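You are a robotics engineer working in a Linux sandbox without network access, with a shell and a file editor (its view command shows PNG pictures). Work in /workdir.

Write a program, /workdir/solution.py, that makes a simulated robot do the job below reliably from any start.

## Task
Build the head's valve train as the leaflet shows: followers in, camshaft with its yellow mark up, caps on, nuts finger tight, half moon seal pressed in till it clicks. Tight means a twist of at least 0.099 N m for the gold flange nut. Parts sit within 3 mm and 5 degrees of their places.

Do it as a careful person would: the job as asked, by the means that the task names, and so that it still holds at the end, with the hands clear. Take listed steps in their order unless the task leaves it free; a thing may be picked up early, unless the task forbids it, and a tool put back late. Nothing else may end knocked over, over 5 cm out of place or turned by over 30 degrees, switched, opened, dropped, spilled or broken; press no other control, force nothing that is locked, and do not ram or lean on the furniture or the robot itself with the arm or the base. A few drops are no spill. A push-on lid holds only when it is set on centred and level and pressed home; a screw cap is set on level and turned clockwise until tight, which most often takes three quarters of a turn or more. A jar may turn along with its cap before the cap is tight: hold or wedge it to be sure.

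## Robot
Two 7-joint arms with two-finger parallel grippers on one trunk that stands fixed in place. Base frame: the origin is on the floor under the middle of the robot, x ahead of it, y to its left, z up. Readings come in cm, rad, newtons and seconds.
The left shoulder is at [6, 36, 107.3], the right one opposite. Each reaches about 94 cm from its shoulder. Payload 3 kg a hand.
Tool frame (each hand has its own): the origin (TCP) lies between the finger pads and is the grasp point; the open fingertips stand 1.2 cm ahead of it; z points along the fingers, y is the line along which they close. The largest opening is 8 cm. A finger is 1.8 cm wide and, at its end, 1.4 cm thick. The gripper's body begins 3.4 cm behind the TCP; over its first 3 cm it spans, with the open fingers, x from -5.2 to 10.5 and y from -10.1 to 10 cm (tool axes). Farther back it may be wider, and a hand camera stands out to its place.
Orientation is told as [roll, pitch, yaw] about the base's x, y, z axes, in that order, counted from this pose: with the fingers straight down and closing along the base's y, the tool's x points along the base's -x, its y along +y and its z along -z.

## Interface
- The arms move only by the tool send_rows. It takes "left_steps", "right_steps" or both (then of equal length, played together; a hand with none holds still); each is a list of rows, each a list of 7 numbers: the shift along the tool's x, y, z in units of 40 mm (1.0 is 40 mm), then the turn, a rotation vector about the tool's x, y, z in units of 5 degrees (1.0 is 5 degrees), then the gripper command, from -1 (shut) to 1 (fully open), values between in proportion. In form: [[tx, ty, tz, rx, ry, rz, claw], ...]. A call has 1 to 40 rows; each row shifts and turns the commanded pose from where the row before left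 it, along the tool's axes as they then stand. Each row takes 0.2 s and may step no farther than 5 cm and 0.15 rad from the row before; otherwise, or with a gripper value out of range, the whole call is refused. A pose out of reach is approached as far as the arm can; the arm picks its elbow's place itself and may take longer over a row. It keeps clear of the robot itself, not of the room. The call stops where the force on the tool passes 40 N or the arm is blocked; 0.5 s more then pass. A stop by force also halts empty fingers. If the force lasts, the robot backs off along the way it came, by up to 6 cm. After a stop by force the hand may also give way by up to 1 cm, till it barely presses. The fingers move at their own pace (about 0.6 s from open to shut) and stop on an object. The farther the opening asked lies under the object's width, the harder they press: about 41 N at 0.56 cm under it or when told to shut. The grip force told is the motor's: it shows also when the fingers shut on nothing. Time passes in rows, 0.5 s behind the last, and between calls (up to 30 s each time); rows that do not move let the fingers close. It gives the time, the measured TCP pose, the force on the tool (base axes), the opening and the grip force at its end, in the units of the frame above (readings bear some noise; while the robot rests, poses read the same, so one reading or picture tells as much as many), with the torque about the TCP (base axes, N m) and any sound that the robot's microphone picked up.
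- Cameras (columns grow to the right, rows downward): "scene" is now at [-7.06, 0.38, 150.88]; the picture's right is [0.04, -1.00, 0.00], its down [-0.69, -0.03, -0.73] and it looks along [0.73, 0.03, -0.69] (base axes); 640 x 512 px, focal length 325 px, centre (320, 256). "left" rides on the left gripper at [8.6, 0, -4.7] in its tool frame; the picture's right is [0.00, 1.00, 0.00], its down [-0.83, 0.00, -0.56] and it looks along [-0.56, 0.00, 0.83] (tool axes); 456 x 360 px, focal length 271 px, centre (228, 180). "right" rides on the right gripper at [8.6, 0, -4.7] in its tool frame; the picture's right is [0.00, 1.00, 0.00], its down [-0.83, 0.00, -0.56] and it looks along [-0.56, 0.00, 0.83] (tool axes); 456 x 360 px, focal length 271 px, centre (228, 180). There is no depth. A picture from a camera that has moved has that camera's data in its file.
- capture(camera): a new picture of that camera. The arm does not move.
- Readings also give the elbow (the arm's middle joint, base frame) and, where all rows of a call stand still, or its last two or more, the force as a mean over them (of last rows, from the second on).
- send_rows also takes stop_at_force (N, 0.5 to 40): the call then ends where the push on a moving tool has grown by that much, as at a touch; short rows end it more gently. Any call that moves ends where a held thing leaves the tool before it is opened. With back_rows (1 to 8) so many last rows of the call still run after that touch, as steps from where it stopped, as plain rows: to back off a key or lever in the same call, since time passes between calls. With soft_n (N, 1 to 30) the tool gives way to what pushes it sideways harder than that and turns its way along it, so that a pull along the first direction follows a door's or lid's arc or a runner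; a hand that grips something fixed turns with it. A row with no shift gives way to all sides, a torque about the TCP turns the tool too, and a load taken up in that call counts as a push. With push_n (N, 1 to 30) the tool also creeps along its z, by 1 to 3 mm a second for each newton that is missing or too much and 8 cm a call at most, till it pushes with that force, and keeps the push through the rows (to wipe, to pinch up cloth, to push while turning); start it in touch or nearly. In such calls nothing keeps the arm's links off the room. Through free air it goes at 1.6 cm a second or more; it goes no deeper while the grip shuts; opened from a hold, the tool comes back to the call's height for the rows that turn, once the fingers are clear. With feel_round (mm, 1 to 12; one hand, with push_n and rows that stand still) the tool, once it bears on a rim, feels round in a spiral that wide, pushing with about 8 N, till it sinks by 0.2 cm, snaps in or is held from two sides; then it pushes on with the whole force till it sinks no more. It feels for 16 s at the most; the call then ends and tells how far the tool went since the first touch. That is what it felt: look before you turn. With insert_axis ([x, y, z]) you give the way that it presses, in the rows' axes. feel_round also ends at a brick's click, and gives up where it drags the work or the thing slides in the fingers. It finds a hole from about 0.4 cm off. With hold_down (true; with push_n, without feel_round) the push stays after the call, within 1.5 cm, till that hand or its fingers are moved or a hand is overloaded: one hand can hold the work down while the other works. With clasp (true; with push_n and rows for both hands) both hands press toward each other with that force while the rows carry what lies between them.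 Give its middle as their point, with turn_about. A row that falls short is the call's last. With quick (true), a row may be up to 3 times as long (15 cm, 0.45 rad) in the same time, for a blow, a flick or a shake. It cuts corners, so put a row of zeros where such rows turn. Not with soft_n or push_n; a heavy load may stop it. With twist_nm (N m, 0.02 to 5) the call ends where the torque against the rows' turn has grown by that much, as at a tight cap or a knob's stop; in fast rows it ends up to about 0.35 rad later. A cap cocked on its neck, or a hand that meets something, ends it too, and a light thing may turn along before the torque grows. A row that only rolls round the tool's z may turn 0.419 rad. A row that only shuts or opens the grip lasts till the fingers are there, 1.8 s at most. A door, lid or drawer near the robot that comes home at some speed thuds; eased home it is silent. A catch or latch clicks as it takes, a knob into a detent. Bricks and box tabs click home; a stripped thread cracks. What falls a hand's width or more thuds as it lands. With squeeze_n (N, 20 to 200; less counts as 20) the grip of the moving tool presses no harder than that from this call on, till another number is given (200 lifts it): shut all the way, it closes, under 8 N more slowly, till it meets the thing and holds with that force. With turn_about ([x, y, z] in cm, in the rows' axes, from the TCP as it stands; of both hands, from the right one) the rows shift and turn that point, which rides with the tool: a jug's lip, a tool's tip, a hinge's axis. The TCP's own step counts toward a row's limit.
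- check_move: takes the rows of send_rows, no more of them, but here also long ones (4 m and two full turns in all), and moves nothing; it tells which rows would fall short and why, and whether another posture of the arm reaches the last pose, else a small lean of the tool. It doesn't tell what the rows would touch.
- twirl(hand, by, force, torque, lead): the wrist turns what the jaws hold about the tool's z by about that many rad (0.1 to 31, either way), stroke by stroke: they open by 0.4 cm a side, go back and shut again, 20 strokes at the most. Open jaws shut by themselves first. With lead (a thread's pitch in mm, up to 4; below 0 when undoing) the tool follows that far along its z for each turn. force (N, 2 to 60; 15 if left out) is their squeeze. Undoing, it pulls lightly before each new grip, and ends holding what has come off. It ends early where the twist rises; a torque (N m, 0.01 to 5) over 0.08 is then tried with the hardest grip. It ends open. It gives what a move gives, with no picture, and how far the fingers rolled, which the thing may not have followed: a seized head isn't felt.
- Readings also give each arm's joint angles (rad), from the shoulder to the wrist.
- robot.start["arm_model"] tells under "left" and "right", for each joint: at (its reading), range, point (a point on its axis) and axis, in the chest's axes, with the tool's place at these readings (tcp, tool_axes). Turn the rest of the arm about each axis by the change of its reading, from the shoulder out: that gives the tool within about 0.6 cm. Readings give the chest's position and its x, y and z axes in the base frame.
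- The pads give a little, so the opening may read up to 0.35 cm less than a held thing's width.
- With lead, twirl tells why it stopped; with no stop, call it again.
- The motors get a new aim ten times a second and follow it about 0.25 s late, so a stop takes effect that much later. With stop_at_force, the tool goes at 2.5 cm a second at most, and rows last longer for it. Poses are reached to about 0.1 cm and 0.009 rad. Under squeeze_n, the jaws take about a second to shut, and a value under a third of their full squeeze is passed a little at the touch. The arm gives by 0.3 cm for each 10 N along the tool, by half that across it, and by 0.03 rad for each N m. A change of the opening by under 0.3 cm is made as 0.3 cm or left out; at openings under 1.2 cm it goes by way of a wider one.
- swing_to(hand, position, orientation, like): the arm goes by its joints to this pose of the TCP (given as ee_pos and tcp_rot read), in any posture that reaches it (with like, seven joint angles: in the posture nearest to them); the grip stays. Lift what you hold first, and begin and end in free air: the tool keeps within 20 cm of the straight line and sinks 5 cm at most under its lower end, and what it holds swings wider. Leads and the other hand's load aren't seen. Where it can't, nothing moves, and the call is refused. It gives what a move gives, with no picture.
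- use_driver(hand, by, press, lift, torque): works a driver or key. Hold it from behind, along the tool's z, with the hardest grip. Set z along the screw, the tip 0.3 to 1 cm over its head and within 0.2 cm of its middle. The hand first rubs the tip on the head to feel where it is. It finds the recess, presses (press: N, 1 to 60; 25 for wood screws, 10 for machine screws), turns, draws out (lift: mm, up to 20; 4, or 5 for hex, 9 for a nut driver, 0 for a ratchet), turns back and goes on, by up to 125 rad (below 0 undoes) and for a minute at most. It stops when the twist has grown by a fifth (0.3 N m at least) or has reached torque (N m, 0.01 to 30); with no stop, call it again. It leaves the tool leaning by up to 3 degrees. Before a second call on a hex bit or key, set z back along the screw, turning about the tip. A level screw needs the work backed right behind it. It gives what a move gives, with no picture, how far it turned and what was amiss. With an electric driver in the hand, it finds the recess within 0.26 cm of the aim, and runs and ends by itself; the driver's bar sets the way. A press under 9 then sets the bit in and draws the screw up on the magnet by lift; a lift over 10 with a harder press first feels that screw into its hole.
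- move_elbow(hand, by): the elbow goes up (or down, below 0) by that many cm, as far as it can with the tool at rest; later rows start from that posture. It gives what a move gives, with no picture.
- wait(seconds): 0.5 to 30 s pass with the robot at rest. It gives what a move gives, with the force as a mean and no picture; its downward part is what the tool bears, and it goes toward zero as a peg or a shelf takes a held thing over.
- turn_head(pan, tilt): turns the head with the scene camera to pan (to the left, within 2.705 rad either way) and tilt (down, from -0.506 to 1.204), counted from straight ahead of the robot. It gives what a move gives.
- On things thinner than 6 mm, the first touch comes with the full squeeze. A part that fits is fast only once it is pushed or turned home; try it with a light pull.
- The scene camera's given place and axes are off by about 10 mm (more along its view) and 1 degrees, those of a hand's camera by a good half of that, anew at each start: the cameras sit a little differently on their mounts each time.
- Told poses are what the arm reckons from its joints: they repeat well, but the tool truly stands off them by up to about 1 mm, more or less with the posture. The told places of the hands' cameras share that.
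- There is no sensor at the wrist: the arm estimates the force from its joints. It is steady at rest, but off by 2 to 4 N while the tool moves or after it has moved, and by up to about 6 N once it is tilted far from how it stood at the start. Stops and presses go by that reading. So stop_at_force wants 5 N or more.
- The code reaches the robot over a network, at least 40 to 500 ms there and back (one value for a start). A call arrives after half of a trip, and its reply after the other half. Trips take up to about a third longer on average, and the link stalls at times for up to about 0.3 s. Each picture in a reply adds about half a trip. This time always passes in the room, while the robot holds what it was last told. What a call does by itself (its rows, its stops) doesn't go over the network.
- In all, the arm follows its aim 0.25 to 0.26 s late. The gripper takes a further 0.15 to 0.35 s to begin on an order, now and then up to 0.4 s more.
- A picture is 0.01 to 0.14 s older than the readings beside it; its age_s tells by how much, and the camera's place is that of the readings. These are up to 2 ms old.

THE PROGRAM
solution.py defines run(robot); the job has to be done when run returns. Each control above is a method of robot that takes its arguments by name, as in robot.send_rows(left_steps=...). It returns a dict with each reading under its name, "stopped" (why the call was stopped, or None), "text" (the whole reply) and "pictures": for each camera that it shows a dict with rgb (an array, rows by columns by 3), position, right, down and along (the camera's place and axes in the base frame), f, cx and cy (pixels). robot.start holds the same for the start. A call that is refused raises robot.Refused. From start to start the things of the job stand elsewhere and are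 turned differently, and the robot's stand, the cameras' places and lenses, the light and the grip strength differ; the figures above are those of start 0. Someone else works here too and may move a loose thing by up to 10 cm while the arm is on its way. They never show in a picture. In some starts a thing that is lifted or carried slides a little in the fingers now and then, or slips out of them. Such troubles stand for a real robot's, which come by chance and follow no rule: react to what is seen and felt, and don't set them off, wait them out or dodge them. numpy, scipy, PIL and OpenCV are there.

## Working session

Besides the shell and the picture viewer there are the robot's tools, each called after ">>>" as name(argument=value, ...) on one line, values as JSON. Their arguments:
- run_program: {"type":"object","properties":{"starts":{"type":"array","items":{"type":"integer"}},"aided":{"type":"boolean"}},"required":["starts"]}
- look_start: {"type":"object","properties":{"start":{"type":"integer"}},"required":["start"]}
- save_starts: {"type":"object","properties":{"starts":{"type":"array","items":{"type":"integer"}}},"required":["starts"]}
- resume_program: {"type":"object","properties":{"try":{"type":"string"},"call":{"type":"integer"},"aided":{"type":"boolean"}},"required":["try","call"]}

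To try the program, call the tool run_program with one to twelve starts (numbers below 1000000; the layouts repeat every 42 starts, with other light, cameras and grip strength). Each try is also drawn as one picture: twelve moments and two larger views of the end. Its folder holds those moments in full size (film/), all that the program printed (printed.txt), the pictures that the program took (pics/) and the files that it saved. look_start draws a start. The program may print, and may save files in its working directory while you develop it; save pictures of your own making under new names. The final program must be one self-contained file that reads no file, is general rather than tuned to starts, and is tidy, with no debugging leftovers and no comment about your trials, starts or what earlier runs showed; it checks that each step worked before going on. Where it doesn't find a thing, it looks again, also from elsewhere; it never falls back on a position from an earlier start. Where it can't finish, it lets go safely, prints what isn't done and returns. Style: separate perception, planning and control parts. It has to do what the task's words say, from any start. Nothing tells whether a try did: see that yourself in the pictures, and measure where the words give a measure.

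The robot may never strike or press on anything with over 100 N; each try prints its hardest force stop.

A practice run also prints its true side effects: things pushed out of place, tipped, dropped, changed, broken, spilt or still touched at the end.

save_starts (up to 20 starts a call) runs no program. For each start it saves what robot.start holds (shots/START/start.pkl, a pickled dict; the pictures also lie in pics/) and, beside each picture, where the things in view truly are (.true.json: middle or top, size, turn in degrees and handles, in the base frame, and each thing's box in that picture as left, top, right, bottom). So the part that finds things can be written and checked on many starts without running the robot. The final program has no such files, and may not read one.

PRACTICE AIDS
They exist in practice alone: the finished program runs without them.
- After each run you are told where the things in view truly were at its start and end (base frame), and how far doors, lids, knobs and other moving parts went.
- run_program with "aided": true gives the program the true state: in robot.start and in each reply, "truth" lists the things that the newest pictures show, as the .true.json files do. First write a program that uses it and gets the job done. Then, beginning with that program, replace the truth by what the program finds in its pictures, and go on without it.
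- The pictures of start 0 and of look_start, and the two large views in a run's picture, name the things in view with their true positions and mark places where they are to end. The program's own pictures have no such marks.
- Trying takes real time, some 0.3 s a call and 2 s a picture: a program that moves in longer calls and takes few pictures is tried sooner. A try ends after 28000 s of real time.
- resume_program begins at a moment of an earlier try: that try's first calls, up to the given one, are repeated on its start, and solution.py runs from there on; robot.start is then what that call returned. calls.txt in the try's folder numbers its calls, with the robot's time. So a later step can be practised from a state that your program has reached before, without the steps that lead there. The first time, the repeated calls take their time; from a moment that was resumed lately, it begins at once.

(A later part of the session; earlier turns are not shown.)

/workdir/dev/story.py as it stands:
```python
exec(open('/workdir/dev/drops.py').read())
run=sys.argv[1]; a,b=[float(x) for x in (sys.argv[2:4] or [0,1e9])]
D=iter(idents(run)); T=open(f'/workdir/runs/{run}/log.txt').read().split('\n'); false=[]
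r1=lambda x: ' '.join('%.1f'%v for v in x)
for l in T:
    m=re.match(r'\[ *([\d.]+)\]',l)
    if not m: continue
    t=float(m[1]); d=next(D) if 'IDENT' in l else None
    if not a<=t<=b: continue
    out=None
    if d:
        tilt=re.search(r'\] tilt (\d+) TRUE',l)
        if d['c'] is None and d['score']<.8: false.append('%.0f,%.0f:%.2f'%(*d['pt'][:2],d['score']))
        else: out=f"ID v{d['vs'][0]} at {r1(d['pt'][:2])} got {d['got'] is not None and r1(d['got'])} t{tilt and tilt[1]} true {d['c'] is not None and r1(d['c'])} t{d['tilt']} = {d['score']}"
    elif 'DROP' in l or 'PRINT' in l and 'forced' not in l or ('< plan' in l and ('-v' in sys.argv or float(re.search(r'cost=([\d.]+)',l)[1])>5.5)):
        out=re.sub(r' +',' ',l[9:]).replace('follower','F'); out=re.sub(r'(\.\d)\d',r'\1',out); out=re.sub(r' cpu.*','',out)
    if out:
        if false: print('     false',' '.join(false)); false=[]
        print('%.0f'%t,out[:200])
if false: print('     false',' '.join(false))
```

```bash
cd /workdir; cat dev/src/b_things.py; cat dev/src/f_control.py
```

```text
# The head's frame lies on the camshaft's axis at the middle bearing, with z up,
# y toward the seal's end and x across, away from the robot.
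BORES = (-12.3, -6.9, -2.7, 2.7, 6.9, 12.3)
BEARINGS = (0.0, 9.6, -9.6)
STUD_X, STUD_TOP = 2.4, 3.1
NOTCH_Y = 15.2
BENCH_Z, FLOOR_Z = -12.05, -2.55
BOLT_HOLES = np.array([[x, y, -2.25] for x in (-4.2, 4.2) for y in (-13.7, -4.8, 4.8, 13.7)])
BOLT_HOLE_RADIUS = 0.46

# Obstacles are blocks of (middle x, middle y, half x, half y, top) in their owner's frame.
HEAD_BLOCKS = (
    [(0, 0, 6.2, 15.4, FLOOR_Z), (0, 0, 7.4, 14, FLOOR_Z)]
    + [(x, y, 1.05, 1.05, z) for x, y, z in BOLT_HOLES]
    + [(side * 5.85, 0, 0.35, 15.4, 0) for side in (-1, 1)]
    + [(0, side * NOTCH_Y, 6.2, 0.3, 0) for side in (-1, 1)]
    + [(0, side * 11.3, 9.3, 2.0, BENCH_Z + 2.5) for side in (-1, 1)]
    + [(0, y, 3.35, 0.8, 0) for y in BEARINGS]
    + [(x, y, 0.4, 0.4, STUD_TOP) for x in (-STUD_X, STUD_X) for y in BEARINGS])
LEAFLET_BLOCKS = [(22.7 + step, 0, 10, 22.8, 1.6 * step - 2.9) for step in range(18)]
RACK_POSE, RACK_BLOCKS = shift(-4.4, 36.8) @ spin(z=8), [(37, 16.5, 38, 17.5, 16.5)]
IGNITION_BLOCKS = [(0, -73, 25, 20, 5), (35, -65, 20, 20, 18), (-17.2, -43, 1.5, 6.5, -7.5), (13.5, -43, 1.5, 6.5, -7.5)]
FIXED_BLOCKS = HEAD_BLOCKS + LEAFLET_BLOCKS + IGNITION_BLOCKS
REST_PLATE = -3.3
REST_BLOCKS = [(0, 0, 3.6, 13.5, REST_PLATE), (0, 9.6, 2.6, 1, 0), (0, -9.6, 2.6, 1, 0)]

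SPROCKET_Y, MARK_RADIUS = -16.45, 3.6


@dataclass(eq=False)
class Kind:
    """A sort of part. Its frame has the axes of the head's when it is built in.

    It looks the same after a turn by symmetry about its z. Fallen, it lies with one of the tilts about its x.
    """

    name: str
    shape: Shape
    symmetry: int
    tilts: tuple = (0, 90, 180)


def follower_shape():
    return Shape([Prism(arc(1.48), 0, 2.55)], [dark_disc([0, 0, 2.6], 1.215, 48)])


def camshaft_shape():
    stretches = [(1.1, SPROCKET_Y, 14.0), (3.1, SPROCKET_Y - 0.35, SPROCKET_Y + 0.35)]
    stretches += [(1.2, y - 0.9, y + 0.9) for y in BEARINGS]
    stretches += [(1.6, y - 0.7, y + 0.7) for y in BORES]
    stretches += [(1.55, y - 0.15, y + 0.15) for y in (-8.45, -10.75)]
    return Shape([Prism(arc(radius), low, high, "zxy") for radius, low, high in stretches], spacing=0.4)


def cap_shape():
    back = [(3.35, 0), (3.35, 1.9), (1.7, 2), (0.8, 2.12), (-0.8, 2.12), (-1.7, 2), (-3.35, 1.9), (-3.35, 0)]
    body = Prism(np.vstack([back, arc(1.2, 180, 0, 12)]), -0.8, 0.8, "xzy")
    return Shape([body], [dark_disc([x, 0, z], 0.42) for x in (-STUD_X, STUD_X) for z in (0, 2)])


def nut_shape():
    prisms = [Prism(arc(0.75, count=6), 0.15, 1.05), Prism(arc(0.78), 0, 0.15)]
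    return Shape(prisms, [dark_disc([0, 0, z], 0.38) for z in (0, 1.1)], spacing=0.12)


def seal_shape(cradled=False):
    layers = [(1.67, -0.66, -0.35), (1.4, -0.55, 0.55), (1.67, 0.35, 0.66)]
    prisms = [Prism(arc(radius, 180, 360, 13), low, high, "xzy") for radius, low, high in layers]
    if cradled:
        block = [(-2.42, -0.84), (-2.42, -1.75), (2.42, -1.75), (2.42, -0.84)]
        prisms.append(Prism(np.vstack([block, arc(1.67, 330, 210, 9)]), -0.7, 0.7, "xzy"))
    shape = Shape(prisms, spacing=0.15)
    flush = np.all(np.abs(shape.points) < [1.38, 0.6, 0.01], 1) | (np.abs(np.abs(shape.points[:, 1]) - 0.55) < 1e-6)
    shape.rows = shape.rows[~flush]
    return shape


FOLLOWER = Kind("follower", follower_shape(), 10, (0, 25, 48, 70, 90, 110, 132, 155, 180))
CAMSHAFT = Kind("camshaft", camshaft_shape(), 360, (0,))
CAP = Kind("cap", cap_shape(), 180)
NUT = Kind("nut", nut_shape(), 60)
SEAL = Kind("seal", seal_shape(), 180)
CRADLED_SEAL = seal_shape(cradled=True)


@dataclass(eq=False)
class Part:
    """One part. It has a seat once it is in one, and is fitted when that has been checked."""

    kind: Kind
    pose: np.ndarray
    cradled: bool = False
    seat: np.ndarray = None
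    fitted: bool = False

    @property
    def shape(self):
        return CRADLED_SEAL if self.cradled else self.kind.shape

    @property
    def centre(self):
        return apply(self.pose, self.shape.centre)

    @property
    def foot(self):
        return apply(self.pose, self.shape.points)[:, 2].min()

    @property
    def core(self):
        """Points well inside the part."""
        return apply(self.pose, self.shape.centre + 0.7 * (self.shape.points[::5] - self.shape.centre))

    @property
    def upright(self):
        return self.kind is CAMSHAFT or self.pose[2, 2] > cos(12)

    @property
    def over_seat(self):
        return self.pose[2, 3] - self.seat[2, 3]

    @property
    def in_head(self):
        return np.all(np.abs(self.centre[:2]) < [7, 16]) and self.centre[2] > FLOOR_Z - 2

    def at(self, pose):
        return replace(self, pose=pose)

    def overlaps(self, other):
        if np.linalg.norm(self.centre - other.centre) > self.shape.radius + other.shape.radius:
            return False
        core = apply(inverse(other.pose), self.core)
        return np.any([prism.contains(core) for prism in other.shape.prisms], 0).mean() > 0.1

    def resting(self, x, y, level, yaw=0.0):
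        """The part turned by a yaw and set on a level surface with its middle over x, y."""
        turned = self.at(spin(z=yaw) @ self.pose)
        return self.at(shift(x - turned.centre[0], y - turned.centre[1], level - turned.foot) @ turned.pose)


def box_points(x, y, z, spacing=0.9):
    """Points on the faces of a box that is given by its three spans."""
    ticks = [np.linspace(low, high, int(np.ceil(abs(high - low) / spacing)) + 1) for low, high in (x, y, z)]
    points = np.stack(np.meshgrid(*ticks), -1).reshape(-1, 3)
    return points[np.any((points == [x[0], y[0], z[0]]) | (points == [x[1], y[1], z[1]]), 1)]


# The hand in its tool frame: body, rear tab, camera and wrist.
CAMERA_MOUNT = shift(8.6, 0, -4.7) @ spin(y=-34.17) @ spin(z=90)
HAND_BODY = np.vstack([
    box_points((-1.95, 1.95), (-10.1, 10.1), (-7, -3.4), 1.0),
    box_points((-3.1, 3.1), (-10.1, 10.1), (-11, -7), 2.1),
    box_points((-5.2, -3.1), (-1.8, 1.8), (-7, -4.5)),
    box_points((2, 9.5), (-1.8, 1.8), (-6, -4.7)),
    box_points((9.5, 10.8), (-1.8, 1.8), (-8, -6)),
    box_points((-4.8, 4.8), (-9.5, 9.5), (-15, -11), 2.4),
    box_points((-4.8, 4.8), (-4.8, 4.8), (-28, -15), 2.4)])
WRIST_BACK, WRIST_OFFSET, WRIST_RADIUS = 20.7, 8.8, 5.5

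# The forearm's end round the wrist, with x away from the shoulder and y toward the other arm.
FOREARM_END = box_points((-14, 6), (-6, 14), (-6, 6), 3.4)


def finger_points(opening):
    finger = np.vstack([box_points((-0.9, 0.9), (0, 1.4), (-0.6, 1.2)),
                        box_points((-1.1, 1.1), (0, 2.0), (-1.8, -0.9)),
                        box_points((-1.1, 1.1), (0, 2.7), (-3.4, -2.2))]) + [0, opening / 2, 0]
    return np.vstack([finger, finger * [1, -1, 1]])


# ============================================================================
# Control: an arm, commanded in the head's frame
# ============================================================================

class Lost(Trouble):
    """A part is not where it was thought to be."""


class Dropped(Lost):
    """A part has left the fingers."""


class Stuck(Exception):
    """The job cannot be finished."""


class Arm:
    """Sends poses as rows and keeps track of the commanded pose, its aim."""

    EASY_JOINTS = np.array([-0.6, 0.35, 0, 1.6, 0, 1.2, -0.8])

    def __init__(self, robot, side, readings):
        self.robot, self.side, self.readings = robot, side, readings
        self.sign = 1 if side == "left" else -1
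        self.origin = np.eye(4)
        self.mount = CAMERA_MOUNT
        self.aim = self.pose
        self.opening = 8.0
        self.parked = False
        self.shunned = []
        self.heard_click = False

    @property
    def pose(self):
        roll, pitch, yaw = np.degrees(self.readings[self.side + "_tcp_rot"])
        return inverse(self.origin) @ tool_pose(self.readings[self.side + "_ee_pos"], yaw, pitch, roll)

    @property
    def gap(self):
        return self.readings[self.side + "_finger_gap"]

    @property
    def shoulder(self):
        return apply(inverse(self.origin), np.add(self.readings["chest position"], [6, 36 * self.sign, 0]))

    @property
    def parking(self):
        return inverse(self.origin) @ tool_pose((60, 74 * self.sign, 112), -10 * self.sign)

    @property
    def contorted(self):
        """Whether the shoulder or the wrist has flipped over, which leaves the arm little room to move."""
        joints = np.array(self.readings[self.side + "_joint angles"])
        return np.any(np.abs(joints[[0, 2, 4]]) > [1.9, 1.5, 2.0]) or joints[5] < -0.1

    def rebase(self, origin):
        """From now on, reckons from this pose of the present frame."""
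        self.origin = self.origin @ origin
        self.aim = inverse(origin) @ self.aim

    def look(self):
        return View(self.robot.capture(camera=self.side)["pictures"][self.side], self.pose, self.mount, self.gap)

    def play(self, steps, **options):
        """Plays poses, and numbers as finger openings; tells why the robot stopped, if it did."""
        for first in range(0, len(steps), 40):
            rows = []
            for step in steps[first:first + 40]:
                pose, self.opening = (self.aim, step) if np.isscalar(step) else (step, self.opening)
                change = inverse(self.aim) @ pose
                turn = Rotation.from_matrix(change[:3, :3]).as_rotvec(degrees=True)
                rows.append(np.round([*change[:3, 3] / 4, *turn / 5, self.opening / 4 - 1], 7).tolist())
                self.aim = pose
            try:
                self.readings.update(self.robot.send_rows(**{self.side + "_steps": rows}, **options))
            except self.robot.Refused as refusal:
                self.aim = self.pose
                raise Trouble(f"a move was refused: {refusal}") from refusal
            self.heard_click |= any(sound in self.readings["text"] for sound in ("click", "snap"))
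            stop = self.readings["stopped"]
            if stop:
                self.aim = self.pose
                if "left the tool" in stop:
                    raise Dropped("the part left the fingers")
                return stop
        return None

    def off_aim(self):
        miss = inverse(self.aim) @ self.pose
        return np.linalg.norm(miss[:3, 3]) > 0.45 or Rotation.from_matrix(miss[:3, :3]).magnitude() > 0.04

    def follow(self, poses):
        """Goes through free air to the last pose and comes to rest there."""
        goal = poses[-1]
        for _ in range(3):
            stop = self.play(poses + [goal] * 2)
            if stop:
                raise Trouble(f"the {self.side} arm was stopped on its way: {stop}")
            if not self.off_aim():
                miss = inverse(self.aim) @ self.pose
                turn = Rotation.from_matrix(miss[:3, :3]).as_rotvec(degrees=True)
                self.aim = self.aim @ shift(*miss[:3, 3] / 2) @ spin(*turn / 2)
                return
            self.aim = self.pose
            poses = glide(self, self.aim, goal)
        raise Trouble(f"the {self.side} arm falls short")

    def swing_home(self):
        """Goes by the joints to the parking pose, in an easy posture."""
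        home = self.origin @ self.parking
        orientation = Rotation.from_matrix((home @ FINGERS_DOWN)[:3, :3]).as_euler("xyz")
        like = self.EASY_JOINTS * [self.sign, 1, 1, 1, 1, 1, 1]
        try:
            self.readings.update(self.robot.swing_to(
                hand=self.side, position=home[:3, 3].tolist(), orientation=orientation.tolist(), like=like.tolist()))
        except self.robot.Refused as refusal:
            raise Trouble(f"a swing was refused: {refusal}") from refusal
        self.aim = self.pose

    def go(self, goal, step=2.0):
        self.follow(glide(self, self.aim, goal, step))

    def rise(self, height):
        self.go(within_reach(self, shift(z=height) @ self.aim))

    def touch(self, goal, force, step=0.2):
        """Goes slowly toward a goal; tells whether something was in the way."""
        stop = self.play(glide(self, self.aim, goal, step) + [goal], stop_at_force=force)
        if self.off_aim():
            self.aim = self.pose
        return stop is not None

    def feel_in(self, width_mm):
        """Feels round on a rim till the held part sinks in; tells whether it was felt to be in."""
        stop = self.play([self.aim] * 3, push_n=6, feel_round=width_mm, insert_axis=(-self.aim[2, :3]).tolist())
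        self.aim = self.pose
        return "held from two sides" in (stop or "")

    def open_to(self, opening):
        self.play([float(min(opening, 8)), self.aim])

    def close(self, squeeze):
        self.play([0.0, self.aim, self.aim], squeeze_n=squeeze)

    def press(self, pose, span, force, step=0.1):
        """Presses down through a span of heights over a pose and lifts off again; returns where it stopped."""
        self.go(shift(z=span[0]) @ pose)
        self.touch(shift(z=span[1]) @ pose, force, step)
        height = self.pose[2, 3] - pose[2, 3]
        self.go(shift(z=span[0]) @ pose)
        return height
```

```bash
cd /workdir; cat dev/src/a_geometry.py dev/src/c_perception.py
```

```text
"""Builds the valve train of a cylinder head with two arms.

The order is the leaflet's: followers, camshaft, caps, nuts, half moon seal.
Lengths are in cm, angles in degrees and forces in N; a pose is a 4 x 4 matrix.

The file has five parts: geometry, perception, planning, control and the job.
"""
import itertools
from contextlib import suppress
from dataclasses import dataclass, replace

import cv2
import numpy as np
from scipy.ndimage import gaussian_filter1d, map_coordinates
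from scipy.optimize import least_squares
from scipy.spatial.transform import Rotation


class Trouble(Exception):
    """A step did not work out; the caller may try it again."""


# ============================================================================
# Geometry: poses, and the shapes of the head, the parts and the hand
# ============================================================================

def shift(x=0.0, y=0.0, z=0.0):
    pose = np.eye(4)
    pose[:3, 3] = x, y, z
    return pose


def spin(x=0.0, y=0.0, z=0.0):
    """The pose turned by a rotation vector."""
    pose = np.eye(4)
    pose[:3, :3] = Rotation.from_rotvec([x, y, z], degrees=True).as_matrix()
    return pose


def inverse(pose):
    return np.linalg.inv(pose)


def apply(pose, points):
    return np.asarray(points, float) @ pose[:3, :3].T + pose[:3, 3]


def wrap(angle):
    return (angle + 180) % 360 - 180


def yaw_of(pose):
    return np.degrees(np.arctan2(pose[1, 0], pose[0, 0]))


def unrolled(pose):
    """The pose turned about its own y till its z is on top."""
    return pose @ spin(y=np.degrees(np.arctan2(pose[2, 0], pose[2, 2])))


def angle_between(a, b):
    return np.degrees(np.arccos(np.clip(a @ b / np.linalg.norm(a) / np.linalg.norm(b), -1, 1)))


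def sin(angle):
    return np.sin(np.radians(angle))


def cos(angle):
    return np.cos(np.radians(angle))


FINGERS_DOWN = spin(y=180)


def tool_pose(position, yaw=0.0, pitch=0.0, roll=0.0):
    """A positive pitch leans the wrist away from the camera's side."""
    return shift(*position) @ spin(z=yaw) @ spin(y=pitch) @ spin(x=roll) @ FINGERS_DOWN


def arc(radius, start=0, end=360, count=24):
    angles = np.linspace(start, end, count, endpoint=end - start < 360)
    return radius * np.c_[cos(angles), sin(angles)]


class Prism:
    """An anticlockwise outline drawn out from low to high along the last of its axes."""

    GRAIN = 0.04

    def __init__(self, outline, low, high, axes="xyz"):
        self.outline, self.low, self.high = np.array(outline, float), low, high
        self.axes = np.eye(3)[["xyz".index(axis) for axis in axes]]
        self.corner = self.outline.min(0) - 2 * self.GRAIN
        cells = np.round((self.outline - self.corner) / self.GRAIN).astype(np.int32)
        mask = cv2.fillPoly(np.zeros(cells.max(0)[::-1] + 3, np.uint8), [cells], 1)
        self.mask = cv2.erode(mask, np.ones((3, 3), np.uint8)).T > 0

    @property
    def corners(self):
        return np.array([[*corner, level] for corner in self.outline for level in (self.low, self.high)]) @ self.axes

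    def contains(self, points):
        local = points @ self.axes.T
        cells = np.round((local[..., :2] - self.corner) / self.GRAIN).astype(int)
        cells = np.clip(cells, 0, np.array(self.mask.shape) - 1)
        between = (local[..., 2] > self.low + self.GRAIN) & (local[..., 2] < self.high - self.GRAIN)
        return between & self.mask[cells[..., 0], cells[..., 1]]

    def edges(self, spacing):
        """Rows of point, tangent, normal (only where the surface is round) and dark side."""
        rows, none = [], np.zeros(3)
        sides = np.roll(self.outline, -1, 0) - self.outline
        normals = sides[:, ::-1] * [1, -1] / np.linalg.norm(sides, axis=1)[:, None]
        for corner, side, normal, before in zip(self.outline, sides, normals, np.roll(normals, 1, 0)):
            for share, level in itertools.product(shares(np.linalg.norm(side), spacing), (self.low, self.high)):
                rows.append([[*corner + share * side, level], [-normal[1], normal[0], 0], none, none])
            rounded = [*(normal + before) / 2, 0] if angle_between(normal, before) < 25 else none
            for share in shares(self.high - self.low, spacing):
                rows.append([[*corner, self.low + share * (self.high - self.low)], [0, 0, 1], rounded, none])
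        return np.array(rows, float) @ self.axes


def shares(length, spacing):
    count = max(1, round(length / spacing))
    return (np.arange(count) + 0.5) / count


def dark_disc(centre, radius, count=24):
    """Edge rows of a hole or a dark face that looks along z."""
    outward = np.c_[arc(1, count=count), np.zeros(count)]
    return np.stack([centre + radius * outward, np.cross([0, 0, 1], outward), 0 * outward, -outward], 1)


class Shape:
    """A part as the cameras see it: the edges of some prisms, and its dark discs."""

    def __init__(self, prisms, discs=(), spacing=0.25):
        self.prisms = prisms
        self.rows = np.concatenate([prism.edges(spacing) for prism in prisms] + list(discs))
        self.centre = (self.points.min(0) + self.points.max(0)) / 2
        self.radius = np.linalg.norm(self.points - self.centre, axis=1).max()
        self.girth = np.linalg.norm((self.points - self.centre)[:, :2], axis=1).max()

    @property
    def points(self):
        return self.rows[:, 0]

    @property
    def height(self):
        return max(prism.corners[:, 2].max() for prism in self.prisms)

    def seen_from(self, eye):
        """The edge rows that show from a point of the part's own frame."""
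        sight = eye - self.points
        sight /= np.linalg.norm(sight, axis=1)[:, None]
        shows = np.abs(np.sum(self.rows[:, 2] * sight, 1)) < sin(7.5)
        shows &= np.abs(np.sum(self.rows[:, 1] * sight, 1)) < cos(20)
        rays = self.points[shows, None] + np.geomspace(0.1, 6, 24)[:, None] * sight[shows, None]
        hidden = np.any([prism.contains(rays).any(1) for prism in self.prisms], 0)
        return self.rows[shows][~hidden]


# ============================================================================
# Perception: the hand cameras, the head's place and the parts' poses
# ============================================================================

class View:
    """A hand camera's picture, with the poses of the tool and the camera and the fingers' gap."""

    def __init__(self, picture, tool, mount, gap):
        self.rgb = picture["rgb"].astype(np.float32)
        self.focal = picture["f"]
        self.middle = np.array([picture["cx"], picture["cy"]]) - 0.5
        self.tool, self.mount, self.gap = tool, mount, gap
        self.edges = edge_field(self.rgb)

    @property
    def eye(self):
        return (self.tool @ self.mount)[:3, 3]

    def project(self, points, mount=None):
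        local = apply(inverse(self.tool @ (self.mount if mount is None else mount)), points)
        return self.middle + self.focal * local[..., :2] / np.maximum(local[..., 2:], 1e-3)

    def shows(self, points, margin=2):
        """Which points are in the picture and not behind the fingers."""
        pixels = self.project(points)
        shown = np.all((pixels >= margin) & (pixels < np.array(self.rgb.shape[1::-1]) - margin), -1)
        eye = self.mount[:3, 3]
        sights = apply(inverse(self.tool), points) - eye
        for face in (1.0, -1.0):
            share = (face - eye[0]) / np.minimum(sights[..., 0], -1e-3)
            _, y, z = np.moveaxis(eye + share[..., None] * sights, -1, 0)
            shown &= (share > 1) | (z > 1.35) | (np.abs(y) < self.gap / 2 - 0.05)
        return shown

    def sights(self, pixels):
        """The directions in which pixels look."""
        local = np.concatenate([(pixels - self.middle) / self.focal, np.ones_like(pixels[..., :1])], -1)
        return local @ (self.tool @ self.mount)[:3, :3].T / np.linalg.norm(local, axis=-1, keepdims=True)

    def colours(self, points):
        return sample(self.rgb, self.project(points))

    def plan(self, centre, radius, scale):
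        """The level plane round a point as seen from above: colours, points, and which are in view."""
        steps = np.arange(-round(radius * scale), round(radius * scale) + 1) / scale
        points = centre + np.stack([*np.meshgrid(steps, steps), np.zeros((len(steps),) * 2)], -1)
        return self.colours(points), points, self.shows(points)


def sample(image, pixels):
    if image.ndim == 3:
        return np.stack([sample(image[..., channel], pixels) for channel in range(3)], -1)
    return map_coordinates(image, [pixels[..., 1], pixels[..., 0]], order=1, mode="nearest")


def edge_field(rgb):
    """Gradients as complex numbers that point to the brighter side: about 1 on a clear edge, 0 beside it."""
    smooth = cv2.GaussianBlur(rgb, (0, 0), 0.8)
    slopes = (cv2.Scharr(smooth, -1, 1, 0) + 1j * cv2.Scharr(smooth, -1, 0, 1)) / 32
    slope = np.take_along_axis(slopes, np.abs(slopes).argmax(2)[..., None], 2)[..., 0]
    strength = np.abs(slope).astype(np.float32)
    grain = 0.3 + 1.5 * np.percentile(strength[strength > 0], 30)
    return slope / (cv2.dilate(strength, np.ones((5, 5), np.uint8)) + grain)


def visible_rows(part, view):
    return part.shape.seen_from(apply(inverse(part.pose), view.eye))


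def edge_profiles(part, view, offsets):
    """The part's visible edge points, their normals in the picture, and the evidence along these."""
    rows = visible_rows(part, view)
    rows = rows[view.shows(apply(part.pose, rows[:, 0]))]
    points = apply(part.pose, rows[:, 0])
    pixels = view.project(points)
    along, darker = ((view.project(apply(part.pose, rows[:, 0] + 0.01 * rows[:, k])) - pixels) @ [1, 1j] for k in (1, 3))
    normals = 1j * along / np.abs(along)
    sides = -np.sign((darker * normals.conj()).real) * rows[:, 3].any(1)
    spots = (pixels @ [1, 1j])[:, None] + offsets * normals[:, None]
    slopes = sample(view.edges, np.stack([spots.real, spots.imag], -1)) * normals.conj()[:, None]
    evidence = np.maximum(slopes.real ** 2 - 3 * slopes.imag ** 2, 0) * (slopes.real * sides[:, None] >= 0)
    return points, np.c_[normals.real, normals.imag], evidence, 1.0 + np.abs(sides)


def agreement(part, view):
    """The share of the part's edges that the picture bears out; edges of every direction must show."""
    _, normals, evidence, weights = edge_profiles(part, view, np.array([-0.7, 0, 0.7]))
    if len(weights) < 20 + len(visible_rows(part, view)) * (0.15 if part.kind is CAMSHAFT else 0.3):
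        return 0.0
    directions = np.c_[cos(np.arange(0, 180, 22.5)), sin(np.arange(0, 180, 22.5))]
    groups = weights * (directions @ normals.T) ** 8
    return np.exp(np.mean(np.log(0.01 + groups @ evidence.max(1) / (groups.sum(1) + 1e-6))))


def moved(pose, pivot, motion):
    """The pose after a motion of (shift, rotation vector) about a point."""
    return shift(*pivot + motion[:3]) @ spin(*motion[3:]) @ shift(*-pivot) @ pose


def align(part, views, freedoms):
    """Fits a part to the pictures; each freedom is a motion as large as the doubt about it."""
    freedoms = np.array(freedoms, float)
    offsets = np.arange(-24, 24.1, 0.5)
    trials = np.random.default_rng(0).uniform(-1, 1, (2500, len(freedoms)))
    for width in (1, 0.5, 0.25, 0.1, 0.04):
        votes = np.zeros(len(trials))
        for view in views:
            points, normals, evidence, weights = edge_profiles(part, view, offsets)
            if len(points) == 0:
                continue
            steps = [view.project(apply(moved(np.eye(4), part.centre, 0.01 * motion), points)) for motion in freedoms]
            gains = 100 * width * np.sum((np.array(steps) - view.project(points)) * normals, 2)
            blur = np.sqrt(np.mean(gains ** 2) * len(freedoms)) / len(trials) ** (1 / len(freedoms))
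            evidence = gaussian_filter1d(evidence, 0.5 + 2 * blur, axis=1)
            cells = np.clip(np.round(2 * (trials @ gains - offsets[0])).astype(int), 0, len(offsets) - 1)
            votes += evidence[np.arange(len(points)), cells] @ weights
        best = trials[np.argsort(votes)[-1 if width > 0.2 else -8:]].mean(0)
        part = part.at(moved(part.pose, part.centre, width * best @ freedoms))
    return part
```

```bash
cd /workdir; python dev/story.py 037_start32 -v 2>/dev/null | tail -5; python dev/story.py 037_start32 0 9999 -v | tail -30;  echo; python dev/story.py 037_start18 0 9999 | tail -22; echo; grep -n "blocked" -B8 -A4 runs/037_start6/log.txt | cut -c1-220 | head -50
```

```text
605  < plan [F(-21.4 -30.8 -12.0 | 4.5 0.0 0.0), Leg[right take(-21.4 -30.8 -9.8 | 154.5 -8.0 0.0) leave(0.0 -12.3 -0.9 | 90.0 -8.0 0.0) last=True w=3.0 cost=0.7]]
643  < plan [F(-21.4 -30.8 -12.0 | 11.5 0.0 0.0), Leg[right take(-21.4 -30.8 -9.7 | 161.5 -8.0 0.0) leave(0.0 -12.3 -0.9 | 90.0 -8.0 0.0) last=True w=3.0 cost=0.7]]
656  DROP F from [-21.4 -30.8 -10.7] at [-19.4 -29.6 5.6]
656  DROP F near [-19.4 -29.6 5.6]
     false -21,-31:0.51
790 ID v64 at -21.0 -23.9 got -22.2 -24.1 -11.0 t180 true False tNone = 1.101
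790  < plan [F(-22.2 -24.1 -9.6 | 7.0 0.0 180.0), Leg[left take(-22.3 -24.2 -10.0 | -163.0 40.0 0.0) leave(-22.0 -27.1 -9.6 | -30.0 -20.0 -0.0) last=False w=3.0 cost=23.6]]
860  DROP F near [-21.4 -27.5 -10.3 ]
924 ID v71 at -21.4 -27.6 got -22.6 -26.7 -10.7 t90 true -22.6 -26.8 -10.6 t90.0 = 1.35
924  < plan [F(-21.5 -27.3 -10.7 | -119.8 0.0 90.0), Leg[left take(-22.7 -26.7 -10.5 | -29.8 -25.0 0.0) leave(-20.6 -19.0 -10.1 | -150.0 40.0 0.0) last=False w=3.0 cost=13.1]]
994  DROP F near [-20.4 -19.0 -10.2]
1026 ID v78 at -20.4 -19.0 got -21.4 -19.6 -11.0 t180 true -21.4 -19.6 -10.8 t180.0 = 1.155
1026  < plan [F(-21.4 -19.6 -9.6 | 12.7 0.0 180.0), Leg[left take(-21.6 -19.6 -10.0 | -147.3 40.0 -0.0) leave(-22.0 -26.4 -9.5 | -30.0 -20.0 -0.0) last=False w=3.0 cost=23.8]]
1096  DROP F near [-21.4 -26.7 -10.2]
1136 ID v85 at -21.5 -26.8 got -22.1 -25.3 -10.6 t90 true -22.1 -25.3 -10.6 t90.0 = 1.431
1136  < plan [F(-23.1 -24.6 -10.5 | 58.8 0.0 90.0), Leg[right take(-21.9 -25.3 -10.4 | 148.8 -25.0 0.0) leave(-21.5 -28.8 -10.1 | 90.0 40.0 -0.0) last=False w=3.0 cost=10.9]]
1193  DROP F near [-21.5 -28.9 -10.2]
1243 ID v92 at -21.5 -29.0 got -21.2 -27.6 -10.8 t0 true -21.3 -27.7 -10.8 t0.0 = 1.393
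1243  < plan [F(-21.2 -27.6 -12.1 | 4.4 0.0 0.0), Leg[right take(-21.2 -27.6 -9.8 | 154.4 -8.0 0.0) leave(0.0 -12.3 -0.9 | 90.0 -8.0 0.0) last=True w=3.0 cost=0.7]]
1285  < plan [F(-21.2 -27.6 -12.0 | 4.4 0.0 0.0), Leg[right take(-21.2 -27.6 -9.7 | 154.4 -8.0 0.0) leave(0.0 -12.3 -0.9 | 90.0 -8.0 0.0) last=True w=3.0 cost=0.7]]
1298  DROP F from [-21.2 -27.6 -10.7] at [-21.2 -27.5 3.8]
1298  DROP F near [-21.2 -27.5 3.8]
     false -21,-28:0.27 -33,-19:0.26 -30,-19:0.22 -8,-13:0.41 7,-27:0.45 -18,-27:0.32 -19,20:0.47 -16,20:0.41 -24,2:0.30
2052  PRINT STUCK DEV: not recovered
2052  PRINT stopped: DEV: not recovered
2060  PRINT not done: 6 x F
2060  PRINT not done: 1 x camshaft
2060  PRINT not done: 3 x cap
2060  PRINT not done: 6 x nut
2060  PRINT not done: 1 x seal

291  DROP F from [-16.3 21.7 -9.7] at [-11.1 15.1 6.9]
291  DROP F near [-11.1 15.1 6.9]
     false -16,22:0.42 -17,26:0.53 -15,20:0.23 -18,20:0.59 -20,8:0.31 -16,26:0.22 -21,7:0.45 -24,5:0.34 -24,-12:0.23 -1,-14:0.62
1075 ID v87 at -2.9 -15.4 got -4.2 -14.1 -0.1 t84 true False tNone = 0.989
1122  < plan [F(-2.9 -14.0 -0.2 | -88.8 -10.2 83.9), Leg[right take(-4.9 -14.0 0.6 | 0.1 -25.0 0.0) leave(-12.7 -35.0 -9.4 | 0.0 45.0 0.0) last=False w=3.0 cost=7.6]]
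1151  PRINT the fingers did not get the F properly
1151  DROP F near [ -4.8 -15.2 5.1]
1180 ID v93 at -4.2 -14.1 got -4.2 -13.4 -0.2 t90 true False tNone = 0.942
1265 ID v99 at -1.1 -13.6 got -4.2 -13.5 -0.2 t74 true False tNone = 0.82
     false -2,-11:0.53 -24,-18:0.57 -24,-21:0.51
1554 ID v120 at -2.9 -15.4 got -4.2 -14.1 -0.0 t82 true False tNone = 0.907
     false -32,-3:0.26 -24,5:0.37 -15,26:0.27 -18,20:0.34 -18,26:0.35 -26,18:0.65 -15,20:0.38
2139  < plan [F(-2.9 -13.4 -0.2 | -90.7 -0.0 90.0), Leg[right take(-5.5 -13.7 0.8 | -150.7 50.0 0.0) leave(-13.2 -35.6 -8.5 | 60.0 -20.0 0.0) last=False w=3.0 cost=32.3]]
2206  PRINT the F is not in the fingers
2206  PRINT STUCK DEV:
2206  PRINT stopped: DEV:
2212  PRINT not done: 5 x F
2212  PRINT not done: 1 x camshaft
2212  PRINT not done: 3 x cap
2212  PRINT not done: 6 x nut
2212  PRINT not done: 1 x seal

740-[ 1846.0]      likeness follower(4.25 21.14 -11.02 | 10.3 -0.2 -1.1) [view149, view150] 0.57
741-[ 1846.0]      likeness follower(4.21 21.20 -11.01 | 14.0 0.0 0.0) [view149, view150] 0.57
742-[ 1846.0]      likeness follower(4.21 21.20 -11.01 | 14.0 0.0 0.0) [view149] 0.58
743-[ 1846.0]      likeness follower(4.21 21.20 -11.01 | 14.0 0.0 0.0) [view150] 0.56
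744-[ 1846.0]    < plan [follower(4.21 21.20 -11.01 | 14.0 0.0 0.0), Leg[left take(4.21 21.20 -8.67 | -66.0 -15.0 0.0) leave(0.00 12.30 -0.86 | -90.0 -15.0 0.0) last=True w=3.0 cost=4.25]] cpu 1.7
745-[ 1846.0]    > move follower(4.21 21.20 -11.01 | 14.0 0.0 0.0) Leg[left take(4.21 21.20 -8.67 | -66.0 -15.0 0.0) leave(0.00 12.30 -0.86 | -90.0 -15.0 0.0) last=True w=3.0 cost=4.25]
746-[ 1846.0]      > grasp 
747-[ 1850.1]        RACK left -0.7 wrist [-5.89 30.87 15.89] model [-7.07 28.24 16.36] left [-0.55 -0.82  0.14]
748:[ 1850.1]        #521 left 12 {} (4.16 21.18 -1.81 | -68.5 -16.5 1.9) gap 4.29 F [1.4, -0.1, 0.5] | row 6 (left hand): the arm was blocked; the commanded pose is now the measured one 
749:[ 1850.1]    PRINT the left arm was stopped on its way: stopped in row 6 (left hand): the arm was blocked; the commanded pose is now the measured one
750-[ 1850.1]    < plan [follower(4.21 21.20 -11.01 | 14.0 0.0 0.0), Leg[left take(4.21 21.20 -8.67 | -66.0 -15.0 0.0) leave(0.00 12.30 -0.86 | -90.0 -15.0 0.0) last=True w=3.0 cost=14.25]] cpu 2.3
751-[ 1850.1]    > measure follower(4.21 21.20 -11.01 | 14.0 0.0 0.0) Leg[left take(4.21 21.20 -8.67 | -66.0 -15.0 0.0) leave(0.00 12.30 -0.86 | -90.0 -15.0 0.0) last=True w=3.0 cost=14.25]
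752-[ 1857.0]      look 151 left (-2.05 17.61 5.55 | -149.9 31.8 -0.1)  q [-0.2  1.   0.9  1.4 -1.5  1.1 -1.4]
753-[ 1862.6]      RACK left -0.2 wrist [-5.56 30.38 12.91] model [-6.54 27.99 13.42] left [-0.51 -0.85  0.15]
```

```bash
cd /workdir; for r in 033 034 035 036 037; do echo $r; grep -h "RACK" runs/${r}_*/log.txt | awk '{for(i=1;i<=NF;i++) if($i=="RACK") print $(i+2)}' | sort -n | head -8 | tr '\n' ' '; echo; done; grep -c "blocked" runs/03[3-7]_*/log.txt | grep -v ":0"; grep -n "POSTURE\|SWING\|RACK" runs/037_start6/log.txt | cut -c1-200 | tail -20
```

```text
033
0.1 0.2 0.2 0.3 0.3 0.3 0.4 0.4 
034
-1.3 -1.1 -1.0 -1.0 -1.0 -1.0 -0.9 -0.8 
035

036

037
-0.7 -0.6 -0.6 -0.5 -0.4 -0.4 -0.4 -0.2 
runs/034_start56/log.txt:2
runs/034_start58/log.txt:10
runs/037_start6/log.txt:2
613:[ 1493.5]        RACK left 1.2 wrist [-6.54 29.08 12.69] model [-8.11 26.45 11.86] left [-0.64 -0.72 -0.26]
614:[ 1495.3]        RACK left 1.1 wrist [-6.51 29.23 11.36] model [-8.02 26.59 10.57] left [-0.63 -0.73 -0.25]
616:[ 1497.1]        RACK left 1.1 wrist [-6.54 29.18 11.31] model [-8.05 26.63 10.56] left [-0.63 -0.73 -0.25]
621:[ 1499.2]      RACK left 1.0 wrist [-6.48 29.31 12.87] model [-8.06 26.59 12.09] left [-0.64 -0.73 -0.25]
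623:[ 1500.8]        RACK left 2.7 wrist [-6.6  29.16 21.35] model [-8.14 26.43 20.54] left [-0.63 -0.73 -0.25]
630:[ 1510.0]        RACK left 2.3 wrist [-5.79 28.49 19.6 ] model [-7.   26.01 19.35] left [-0.58 -0.81 -0.09]
633:[ 1517.4]        RACK left 2.3 wrist [-5.8  28.43 19.49] model [-7.02 26.04 19.28] left [-0.58 -0.81 -0.09]
644:[ 1580.7]        RACK left 2.0 wrist [-5.55 28.16 14.38] model [-6.42 26.29 14.06] left [-0.52 -0.84 -0.16]
645:[ 1582.2]        RACK left 2.0 wrist [-5.72 28.14 12.21] model [-6.54 26.38 11.89] left [-0.52 -0.84 -0.16]
646:[ 1584.0]        RACK left 2.1 wrist [-5.75 28.12 10.78] model [-6.54 26.4  10.43] left [-0.52 -0.84 -0.16]
648:[ 1585.8]        RACK left 2.1 wrist [-5.75 28.12 10.78] model [-6.54 26.4  10.45] left [-0.52 -0.84 -0.16]
653:[ 1587.9]      RACK left 2.0 wrist [-5.75 28.14 12.4 ] model [-6.62 26.37 12.05] left [-0.52 -0.84 -0.16]
738:[ 1846.0]      RACK left -0.6 wrist [-6.9  31.06 11.95] model [-8.24 28.17 12.47] left [-0.57 -0.81  0.11]
747:[ 1850.1]        RACK left -0.7 wrist [-5.89 30.87 15.89] model [-7.07 28.24 16.36] left [-0.55 -0.82  0.14]
753:[ 1862.6]      RACK left -0.2 wrist [-5.56 30.38 12.91] model [-6.54 27.99 13.42] left [-0.51 -0.85  0.15]
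762:[ 1868.3]        RACK left -0.0 wrist [-5.54 30.19 12.95] model [-6.48 27.93 13.45] left [-0.5  -0.85  0.15]
763:[ 1869.8]        RACK left 0.1 wrist [-5.62 30.11 10.8 ] model [-6.49 27.91 11.3 ] left [-0.49 -0.86  0.16]
764:[ 1871.6]        RACK left 0.2 wrist [-5.64 29.96  9.53] model [-6.45 27.93  9.97] left [-0.47 -0.87  0.16]
766:[ 1873.4]        RACK left 0.3 wrist [-5.66 29.93  9.51] model [-6.44 27.94  9.95] left [-0.47 -0.87  0.16]
771:[ 1875.5]      RACK left -0.0 wrist [-5.46 30.2  11.16] model [-6.35 27.96 11.58] left [-0.49 -0.86  0.16]
```

```bash
cd /workdir; grep -n "blocked" runs/034_start56/log.txt runs/034_start58/log.txt | cut -c1-230; grep -h "RACK" runs/034_*/log.txt | awk '{for(i=1;i<=NF;i++) if($i=="RACK" && $(i+2)<-0.3) print}' | wc -l; for d in runs/034_* runs/033_*; do echo -n "$d "; grep -h "RACK" $d/log.txt | awk '{for(i=1;i<=NF;i++) if($i=="RACK") print $(i+2)}' | sort -n | head -1; echo; done | grep -v '^$'; sed -n 725,760p runs/037_start6/log.txt | cut -c1-220
```

```text
runs/034_start56/log.txt:380:[  860.5]      #255 left 39 {} (4.44 24.97 -4.05 | -43.1 -8.0 -0.2) gap 4.3 F [2.4, 0.6, -0.2] | row 37 (left hand): the arm was blocked; the commanded pose is now the measured one 
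runs/034_start56/log.txt:381:[  860.5]    PRINT the left arm was stopped on its way: stopped in row 37 (left hand): the arm was blocked; the commanded pose is now the measured one
runs/034_start58/log.txt:233:[  494.5]      #159 left 28 {} (-6.27 18.62 -2.46 | -103.8 -23.9 -0.4) gap 5.8 F [-1.2, 1.6, -1.7] | row 26 (left hand): the arm was blocked; the commanded pose is now the measured one 
runs/034_start58/log.txt:234:[  494.5]    PRINT the left arm was stopped on its way: stopped in row 26 (left hand): the arm was blocked; the commanded pose is now the measured one
runs/034_start58/log.txt:238:[  501.4]      #160 left 23 {} (-6.15 18.59 -2.23 | -104.0 -23.9 0.2) gap 7.98 F [0.0, 2.7, -1.9] | row 2 (left hand): the arm was blocked; the commanded pose is now the measured one 
runs/034_start58/log.txt:240:[  502.8]      #161 left 17 {} (-6.28 18.69 -1.52 | -104.0 -23.9 0.2) gap 7.98 F [1.5, 1.8, -1.8] | row 2 (left hand): the arm was blocked; the commanded pose is now the measured one 
runs/034_start58/log.txt:292:[  650.4]      #205 left 26 {} (6.21 21.36 -0.36 | -73.3 -12.2 15.3) gap 5.8 F [0.6, -0.3, -2.9] | row 23 (left hand): the arm was blocked (hand on something outside); the commanded pose is now the mea
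runs/034_start58/log.txt:293:[  650.4]    PRINT the left arm was stopped on its way: stopped in row 23 (left hand): the arm was blocked (hand on something outside); the commanded pose is now the measured one
runs/034_start58/log.txt:306:[  678.1]      #210 left 11 {} (6.18 21.68 -2.28 | -126.3 12.0 21.4) gap 4.31 F [-0.2, 0.1, -2.8] | row 8 (left hand): the arm was blocked (hand on something outside); the commanded pose is now the mea
runs/034_start58/log.txt:307:[  678.1]    PRINT the left arm was stopped on its way: stopped in row 8 (left hand): the arm was blocked (hand on something outside); the commanded pose is now the measured one
runs/034_start58/log.txt:311:[  685.9]      #212 left 43 {} (6.11 21.67 -1.94 | -126.3 11.9 21.4) gap 4.31 F [0.5, -0.2, -2.6] | row 2 (left hand): the arm was blocked; the commanded pose is now the measured one 
runs/034_start58/log.txt:312:[  688.0]      SWING left [0.22, 1.229, 0.784, 1.136, -1.283, 0.855, -0.967] -> [0.25, 1.253, 0.782, 1.082, -1.267, 0.871, -0.99] stopped (left hand): the arm was blocked (hand on something outside); t
12
runs/034_start44 0.8
runs/034_start49 
runs/034_start50 1.8
runs/034_start53 3.0
runs/034_start54 
runs/034_start56 -0.7
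runs/034_start58 -1.3
runs/034_start63 
runs/034_start65 
runs/034_start68 
runs/034_start70 1.6
runs/034_start82 1.8
runs/033_start45 2.0
runs/033_start47 
runs/033_start48 1.3
runs/033_start62 0.1
[ 1797.1]        < seen [(0.30 0.02 2.61 | 180.0 -6.4 180.0), 0.440] cpu 0.0
[ 1801.0]        #507 right 8 {'stop_at_force': 6} (0.06 6.85 -0.06 | 90.0 -7.9 0.1) gap 2.89 F [0.6, 0.2, 0.6] | row 7 (right hand): TOUCH; the commanded pose now lies on the row's line, as far along as the tool got 
[ 1805.1]        #508 right 3 {'push_n': 6, 'feel_round': 3} (-0.02 6.84 -1.20 | 90.1 -8.5 -0.6) gap 2.89 F [1.7, 0.3, 0.6] | row 3 (right hand): it sank and bears again, or is held from two sides; the commanded pose is 
[ 1808.5]    > feel_seat follower(-0.00 6.90 -4.35 | 90.0 0.0 0.0)
[ 1811.3]      #511 right 3 {'squeeze_n': 20} (-0.00 6.83 3.27 | 90.1 -8.5 -0.6) gap 0.0 F [1.4, -0.1, -1.9] |  
[ 1816.5]      > press (0.72 6.90 -0.49 | -0.0 -8.0 180.0) [1.850, -0.700] 7
[ 1823.3]        #514 right 27 {'stop_at_force': 7} (0.79 6.91 -0.46 | -179.7 7.8 0.1) gap 0.0 F [0.1, -0.2, 0.0] | row 23 (right hand): TOUCH; the commanded pose now lies on the row's line, as far along as the tool got 
[ 1824.7]      < press 0.022 cpu 0.0
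[ 1824.7]  SNAP 5 call 515
[ 1824.7]  > fit follower (0.00 12.30 -4.35 | 0.0 0.0 0.0)
[ 1824.7]    < plan [follower(4.20 21.09 -10.81 | 7.0 0.0 0.0), Leg[left take(4.20 21.09 -8.39 | -73.0 -18.0 6.0) leave(-14.75 23.00 -9.63 | -130.0 -18.0 6.0) last=False w=3.0 cost=8.65]] cpu 1.7
[ 1824.7]    > measure follower(4.20 21.09 -10.81 | 7.0 0.0 0.0) Leg[left take(4.20 21.09 -8.39 | -73.0 -18.0 6.0) leave(-14.75 23.00 -9.63 | -130.0 -18.0 6.0) last=False w=3.0 cost=8.65]
[ 1840.5]      look 149 left (-2.27 17.46 5.81 | -150.1 32.1 -0.1)  q [-0.2  1.   0.9  1.4 -1.5  1.1 -1.4]
[ 1846.0]      RACK left -0.6 wrist [-6.9  31.06 11.95] model [-8.24 28.17 12.47] left [-0.57 -0.81  0.11]
[ 1846.0]      look 150 left (4.06 21.06 -4.97 | -73.1 -18.0 6.0) true follower head [ 4.24 20.97 -9.83] tool [ 1.37 -0.34  4.65] yaw -85.0 tilt 0 q 
[ 1846.0]      likeness follower(4.25 21.14 -11.02 | 10.3 -0.2 -1.1) [view149, view150] 0.57
[ 1846.0]      likeness follower(4.21 21.20 -11.01 | 14.0 0.0 0.0) [view149, view150] 0.57
[ 1846.0]      likeness follower(4.21 21.20 -11.01 | 14.0 0.0 0.0) [view149] 0.58
[ 1846.0]      likeness follower(4.21 21.20 -11.01 | 14.0 0.0 0.0) [view150] 0.56
[ 1846.0]    < plan [follower(4.21 21.20 -11.01 | 14.0 0.0 0.0), Leg[left take(4.21 21.20 -8.67 | -66.0 -15.0 0.0) leave(0.00 12.30 -0.86 | -90.0 -15.0 0.0) last=True w=3.0 cost=4.25]] cpu 1.7
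[ 1846.0]    > move follower(4.21 21.20 -11.01 | 14.0 0.0 0.0) Leg[left take(4.21 21.20 -8.67 | -66.0 -15.0 0.0) leave(0.00 12.30 -0.86 | -90.0 -15.0 0.0) last=True w=3.0 cost=4.25]
[ 1846.0]      > grasp 
[ 1850.1]        RACK left -0.7 wrist [-5.89 30.87 15.89] model [-7.07 28.24 16.36] left [-0.55 -0.82  0.14]
[ 1850.1]        #521 left 12 {} (4.16 21.18 -1.81 | -68.5 -16.5 1.9) gap 4.29 F [1.4, -0.1, 0.5] | row 6 (left hand): the arm was blocked; the commanded pose is now the measured one 
[ 1850.1]    PRINT the left arm was stopped on its way: stopped in row 6 (left hand): the arm was blocked; the commanded pose is now the measured one
[ 1850.1]    < plan [follower(4.21 21.20 -11.01 | 14.0 0.0 0.0), Leg[left take(4.21 21.20 -8.67 | -66.0 -15.0 0.0) leave(0.00 12.30 -0.86 | -90.0 -15.0 0.0) last=True w=3.0 cost=14.25]] cpu 2.3
[ 1850.1]    > measure follower(4.21 21.20 -11.01 | 14.0 0.0 0.0) Leg[left take(4.21 21.20 -8.67 | -66.0 -15.0 0.0) leave(0.00 12.30 -0.86 | -90.0 -15.0 0.0) last=True w=3.0 cost=14.25]
[ 1857.0]      look 151 left (-2.05 17.61 5.55 | -149.9 31.8 -0.1)  q [-0.2  1.   0.9  1.4 -1.5  1.1 -1.4]
[ 1862.6]      RACK left -0.2 wrist [-5.56 30.38 12.91] model [-6.54 27.99 13.42] left [-0.51 -0.85  0.15]
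[ 1862.6]      look 152 left (4.16 21.19 -5.16 | -66.3 -15.1 0.1) true follower head [ 4.24 20.97 -9.83] tool [ 0.99 -0.03  4.57] yaw -85.0 tilt 0 q 
[ 1862.6]      likeness follower(4.30 21.12 -10.99 | 11.2 -0.8 -1.1) [view151, view152] 0.57
[ 1862.6]      likeness follower(4.26 21.18 -10.98 | 14.0 0.0 0.0) [view151, view152] 0.57
[ 1862.6]      likeness follower(4.26 21.18 -10.98 | 14.0 0.0 0.0) [view151] 0.61
[ 1862.6]      likeness follower(4.26 21.18 -10.98 | 14.0 0.0 0.0) [view152] 0.53
[ 1862.6]    < plan [follower(4.26 21.18 -10.98 | 14.0 0.0 0.0), Leg[left take(4.26 21.18 -8.64 | -66.0 -15.0 0.0) leave(0.00 12.30 -0.86 | -90.0 -15.0 0.0) last=True w=3.0 cost=14.26]] cpu 2.1
[ 1862.6]    > move follower(4.26 21.18 -10.98 | 14.0 0.0 0.0) Leg[left take(4.26 21.18 -8.64 | -66.0 -15.0 0.0) leave(0.00 12.30 -0.86 | -90.0 -15.0 0.0) last=True w=3.0 cost=14.26]
```

```bash
cd /workdir; grep "look.* left" runs/037_start6/log.txt | grep " q \[" | awk '{$3="";print}' | sed 's/  */ /g' | cut -c1-130 | awk 'NR%3==0' | tail -32
```

```text
[ 70.2] 9 left (-8.94 -2.46 13.88 | -133.2 35.0 15.0) q [ 0.7 0.9 0.1 1.1 -0.8 1. -1.2]
[ 80.6] 12 left (-1.38 9.31 13.81 | 17.2 14.8 -29.9) q [0.2 0.9 0.3 1. 0.4 1.1 0.6]
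[ 796.6] 74 left (-18.94 15.65 -1.50 | -120.1 41.8 -0.0) q [ 0.4 0.7 0.3 1.7 -1. 1.2 -0.7]
[ 940.0] 85 left (-20.95 22.70 -5.00 | -120.1 41.9 0.1) q [ 0.3 0.7 0.3 2. -1.2 1. -0.6]
[ 949.3] 88 left (-18.62 26.63 -1.62 | -120.1 5.1 -0.3) q [-0.2 0.6 0.5 2.1 -0.6 0.7 -1.3]
[ 1506.2] 126 left (-1.25 18.86 4.16 | -119.7 41.9 0.2) q [ 0.1 1.1 0.7 1.1 -1.4 1.5 -1.1]
[ 1857.0] 151 left (-2.05 17.61 5.55 | -149.9 31.8 -0.1) q [-0.2 1. 0.9 1.4 -1.5 1.1 -1.4]
```

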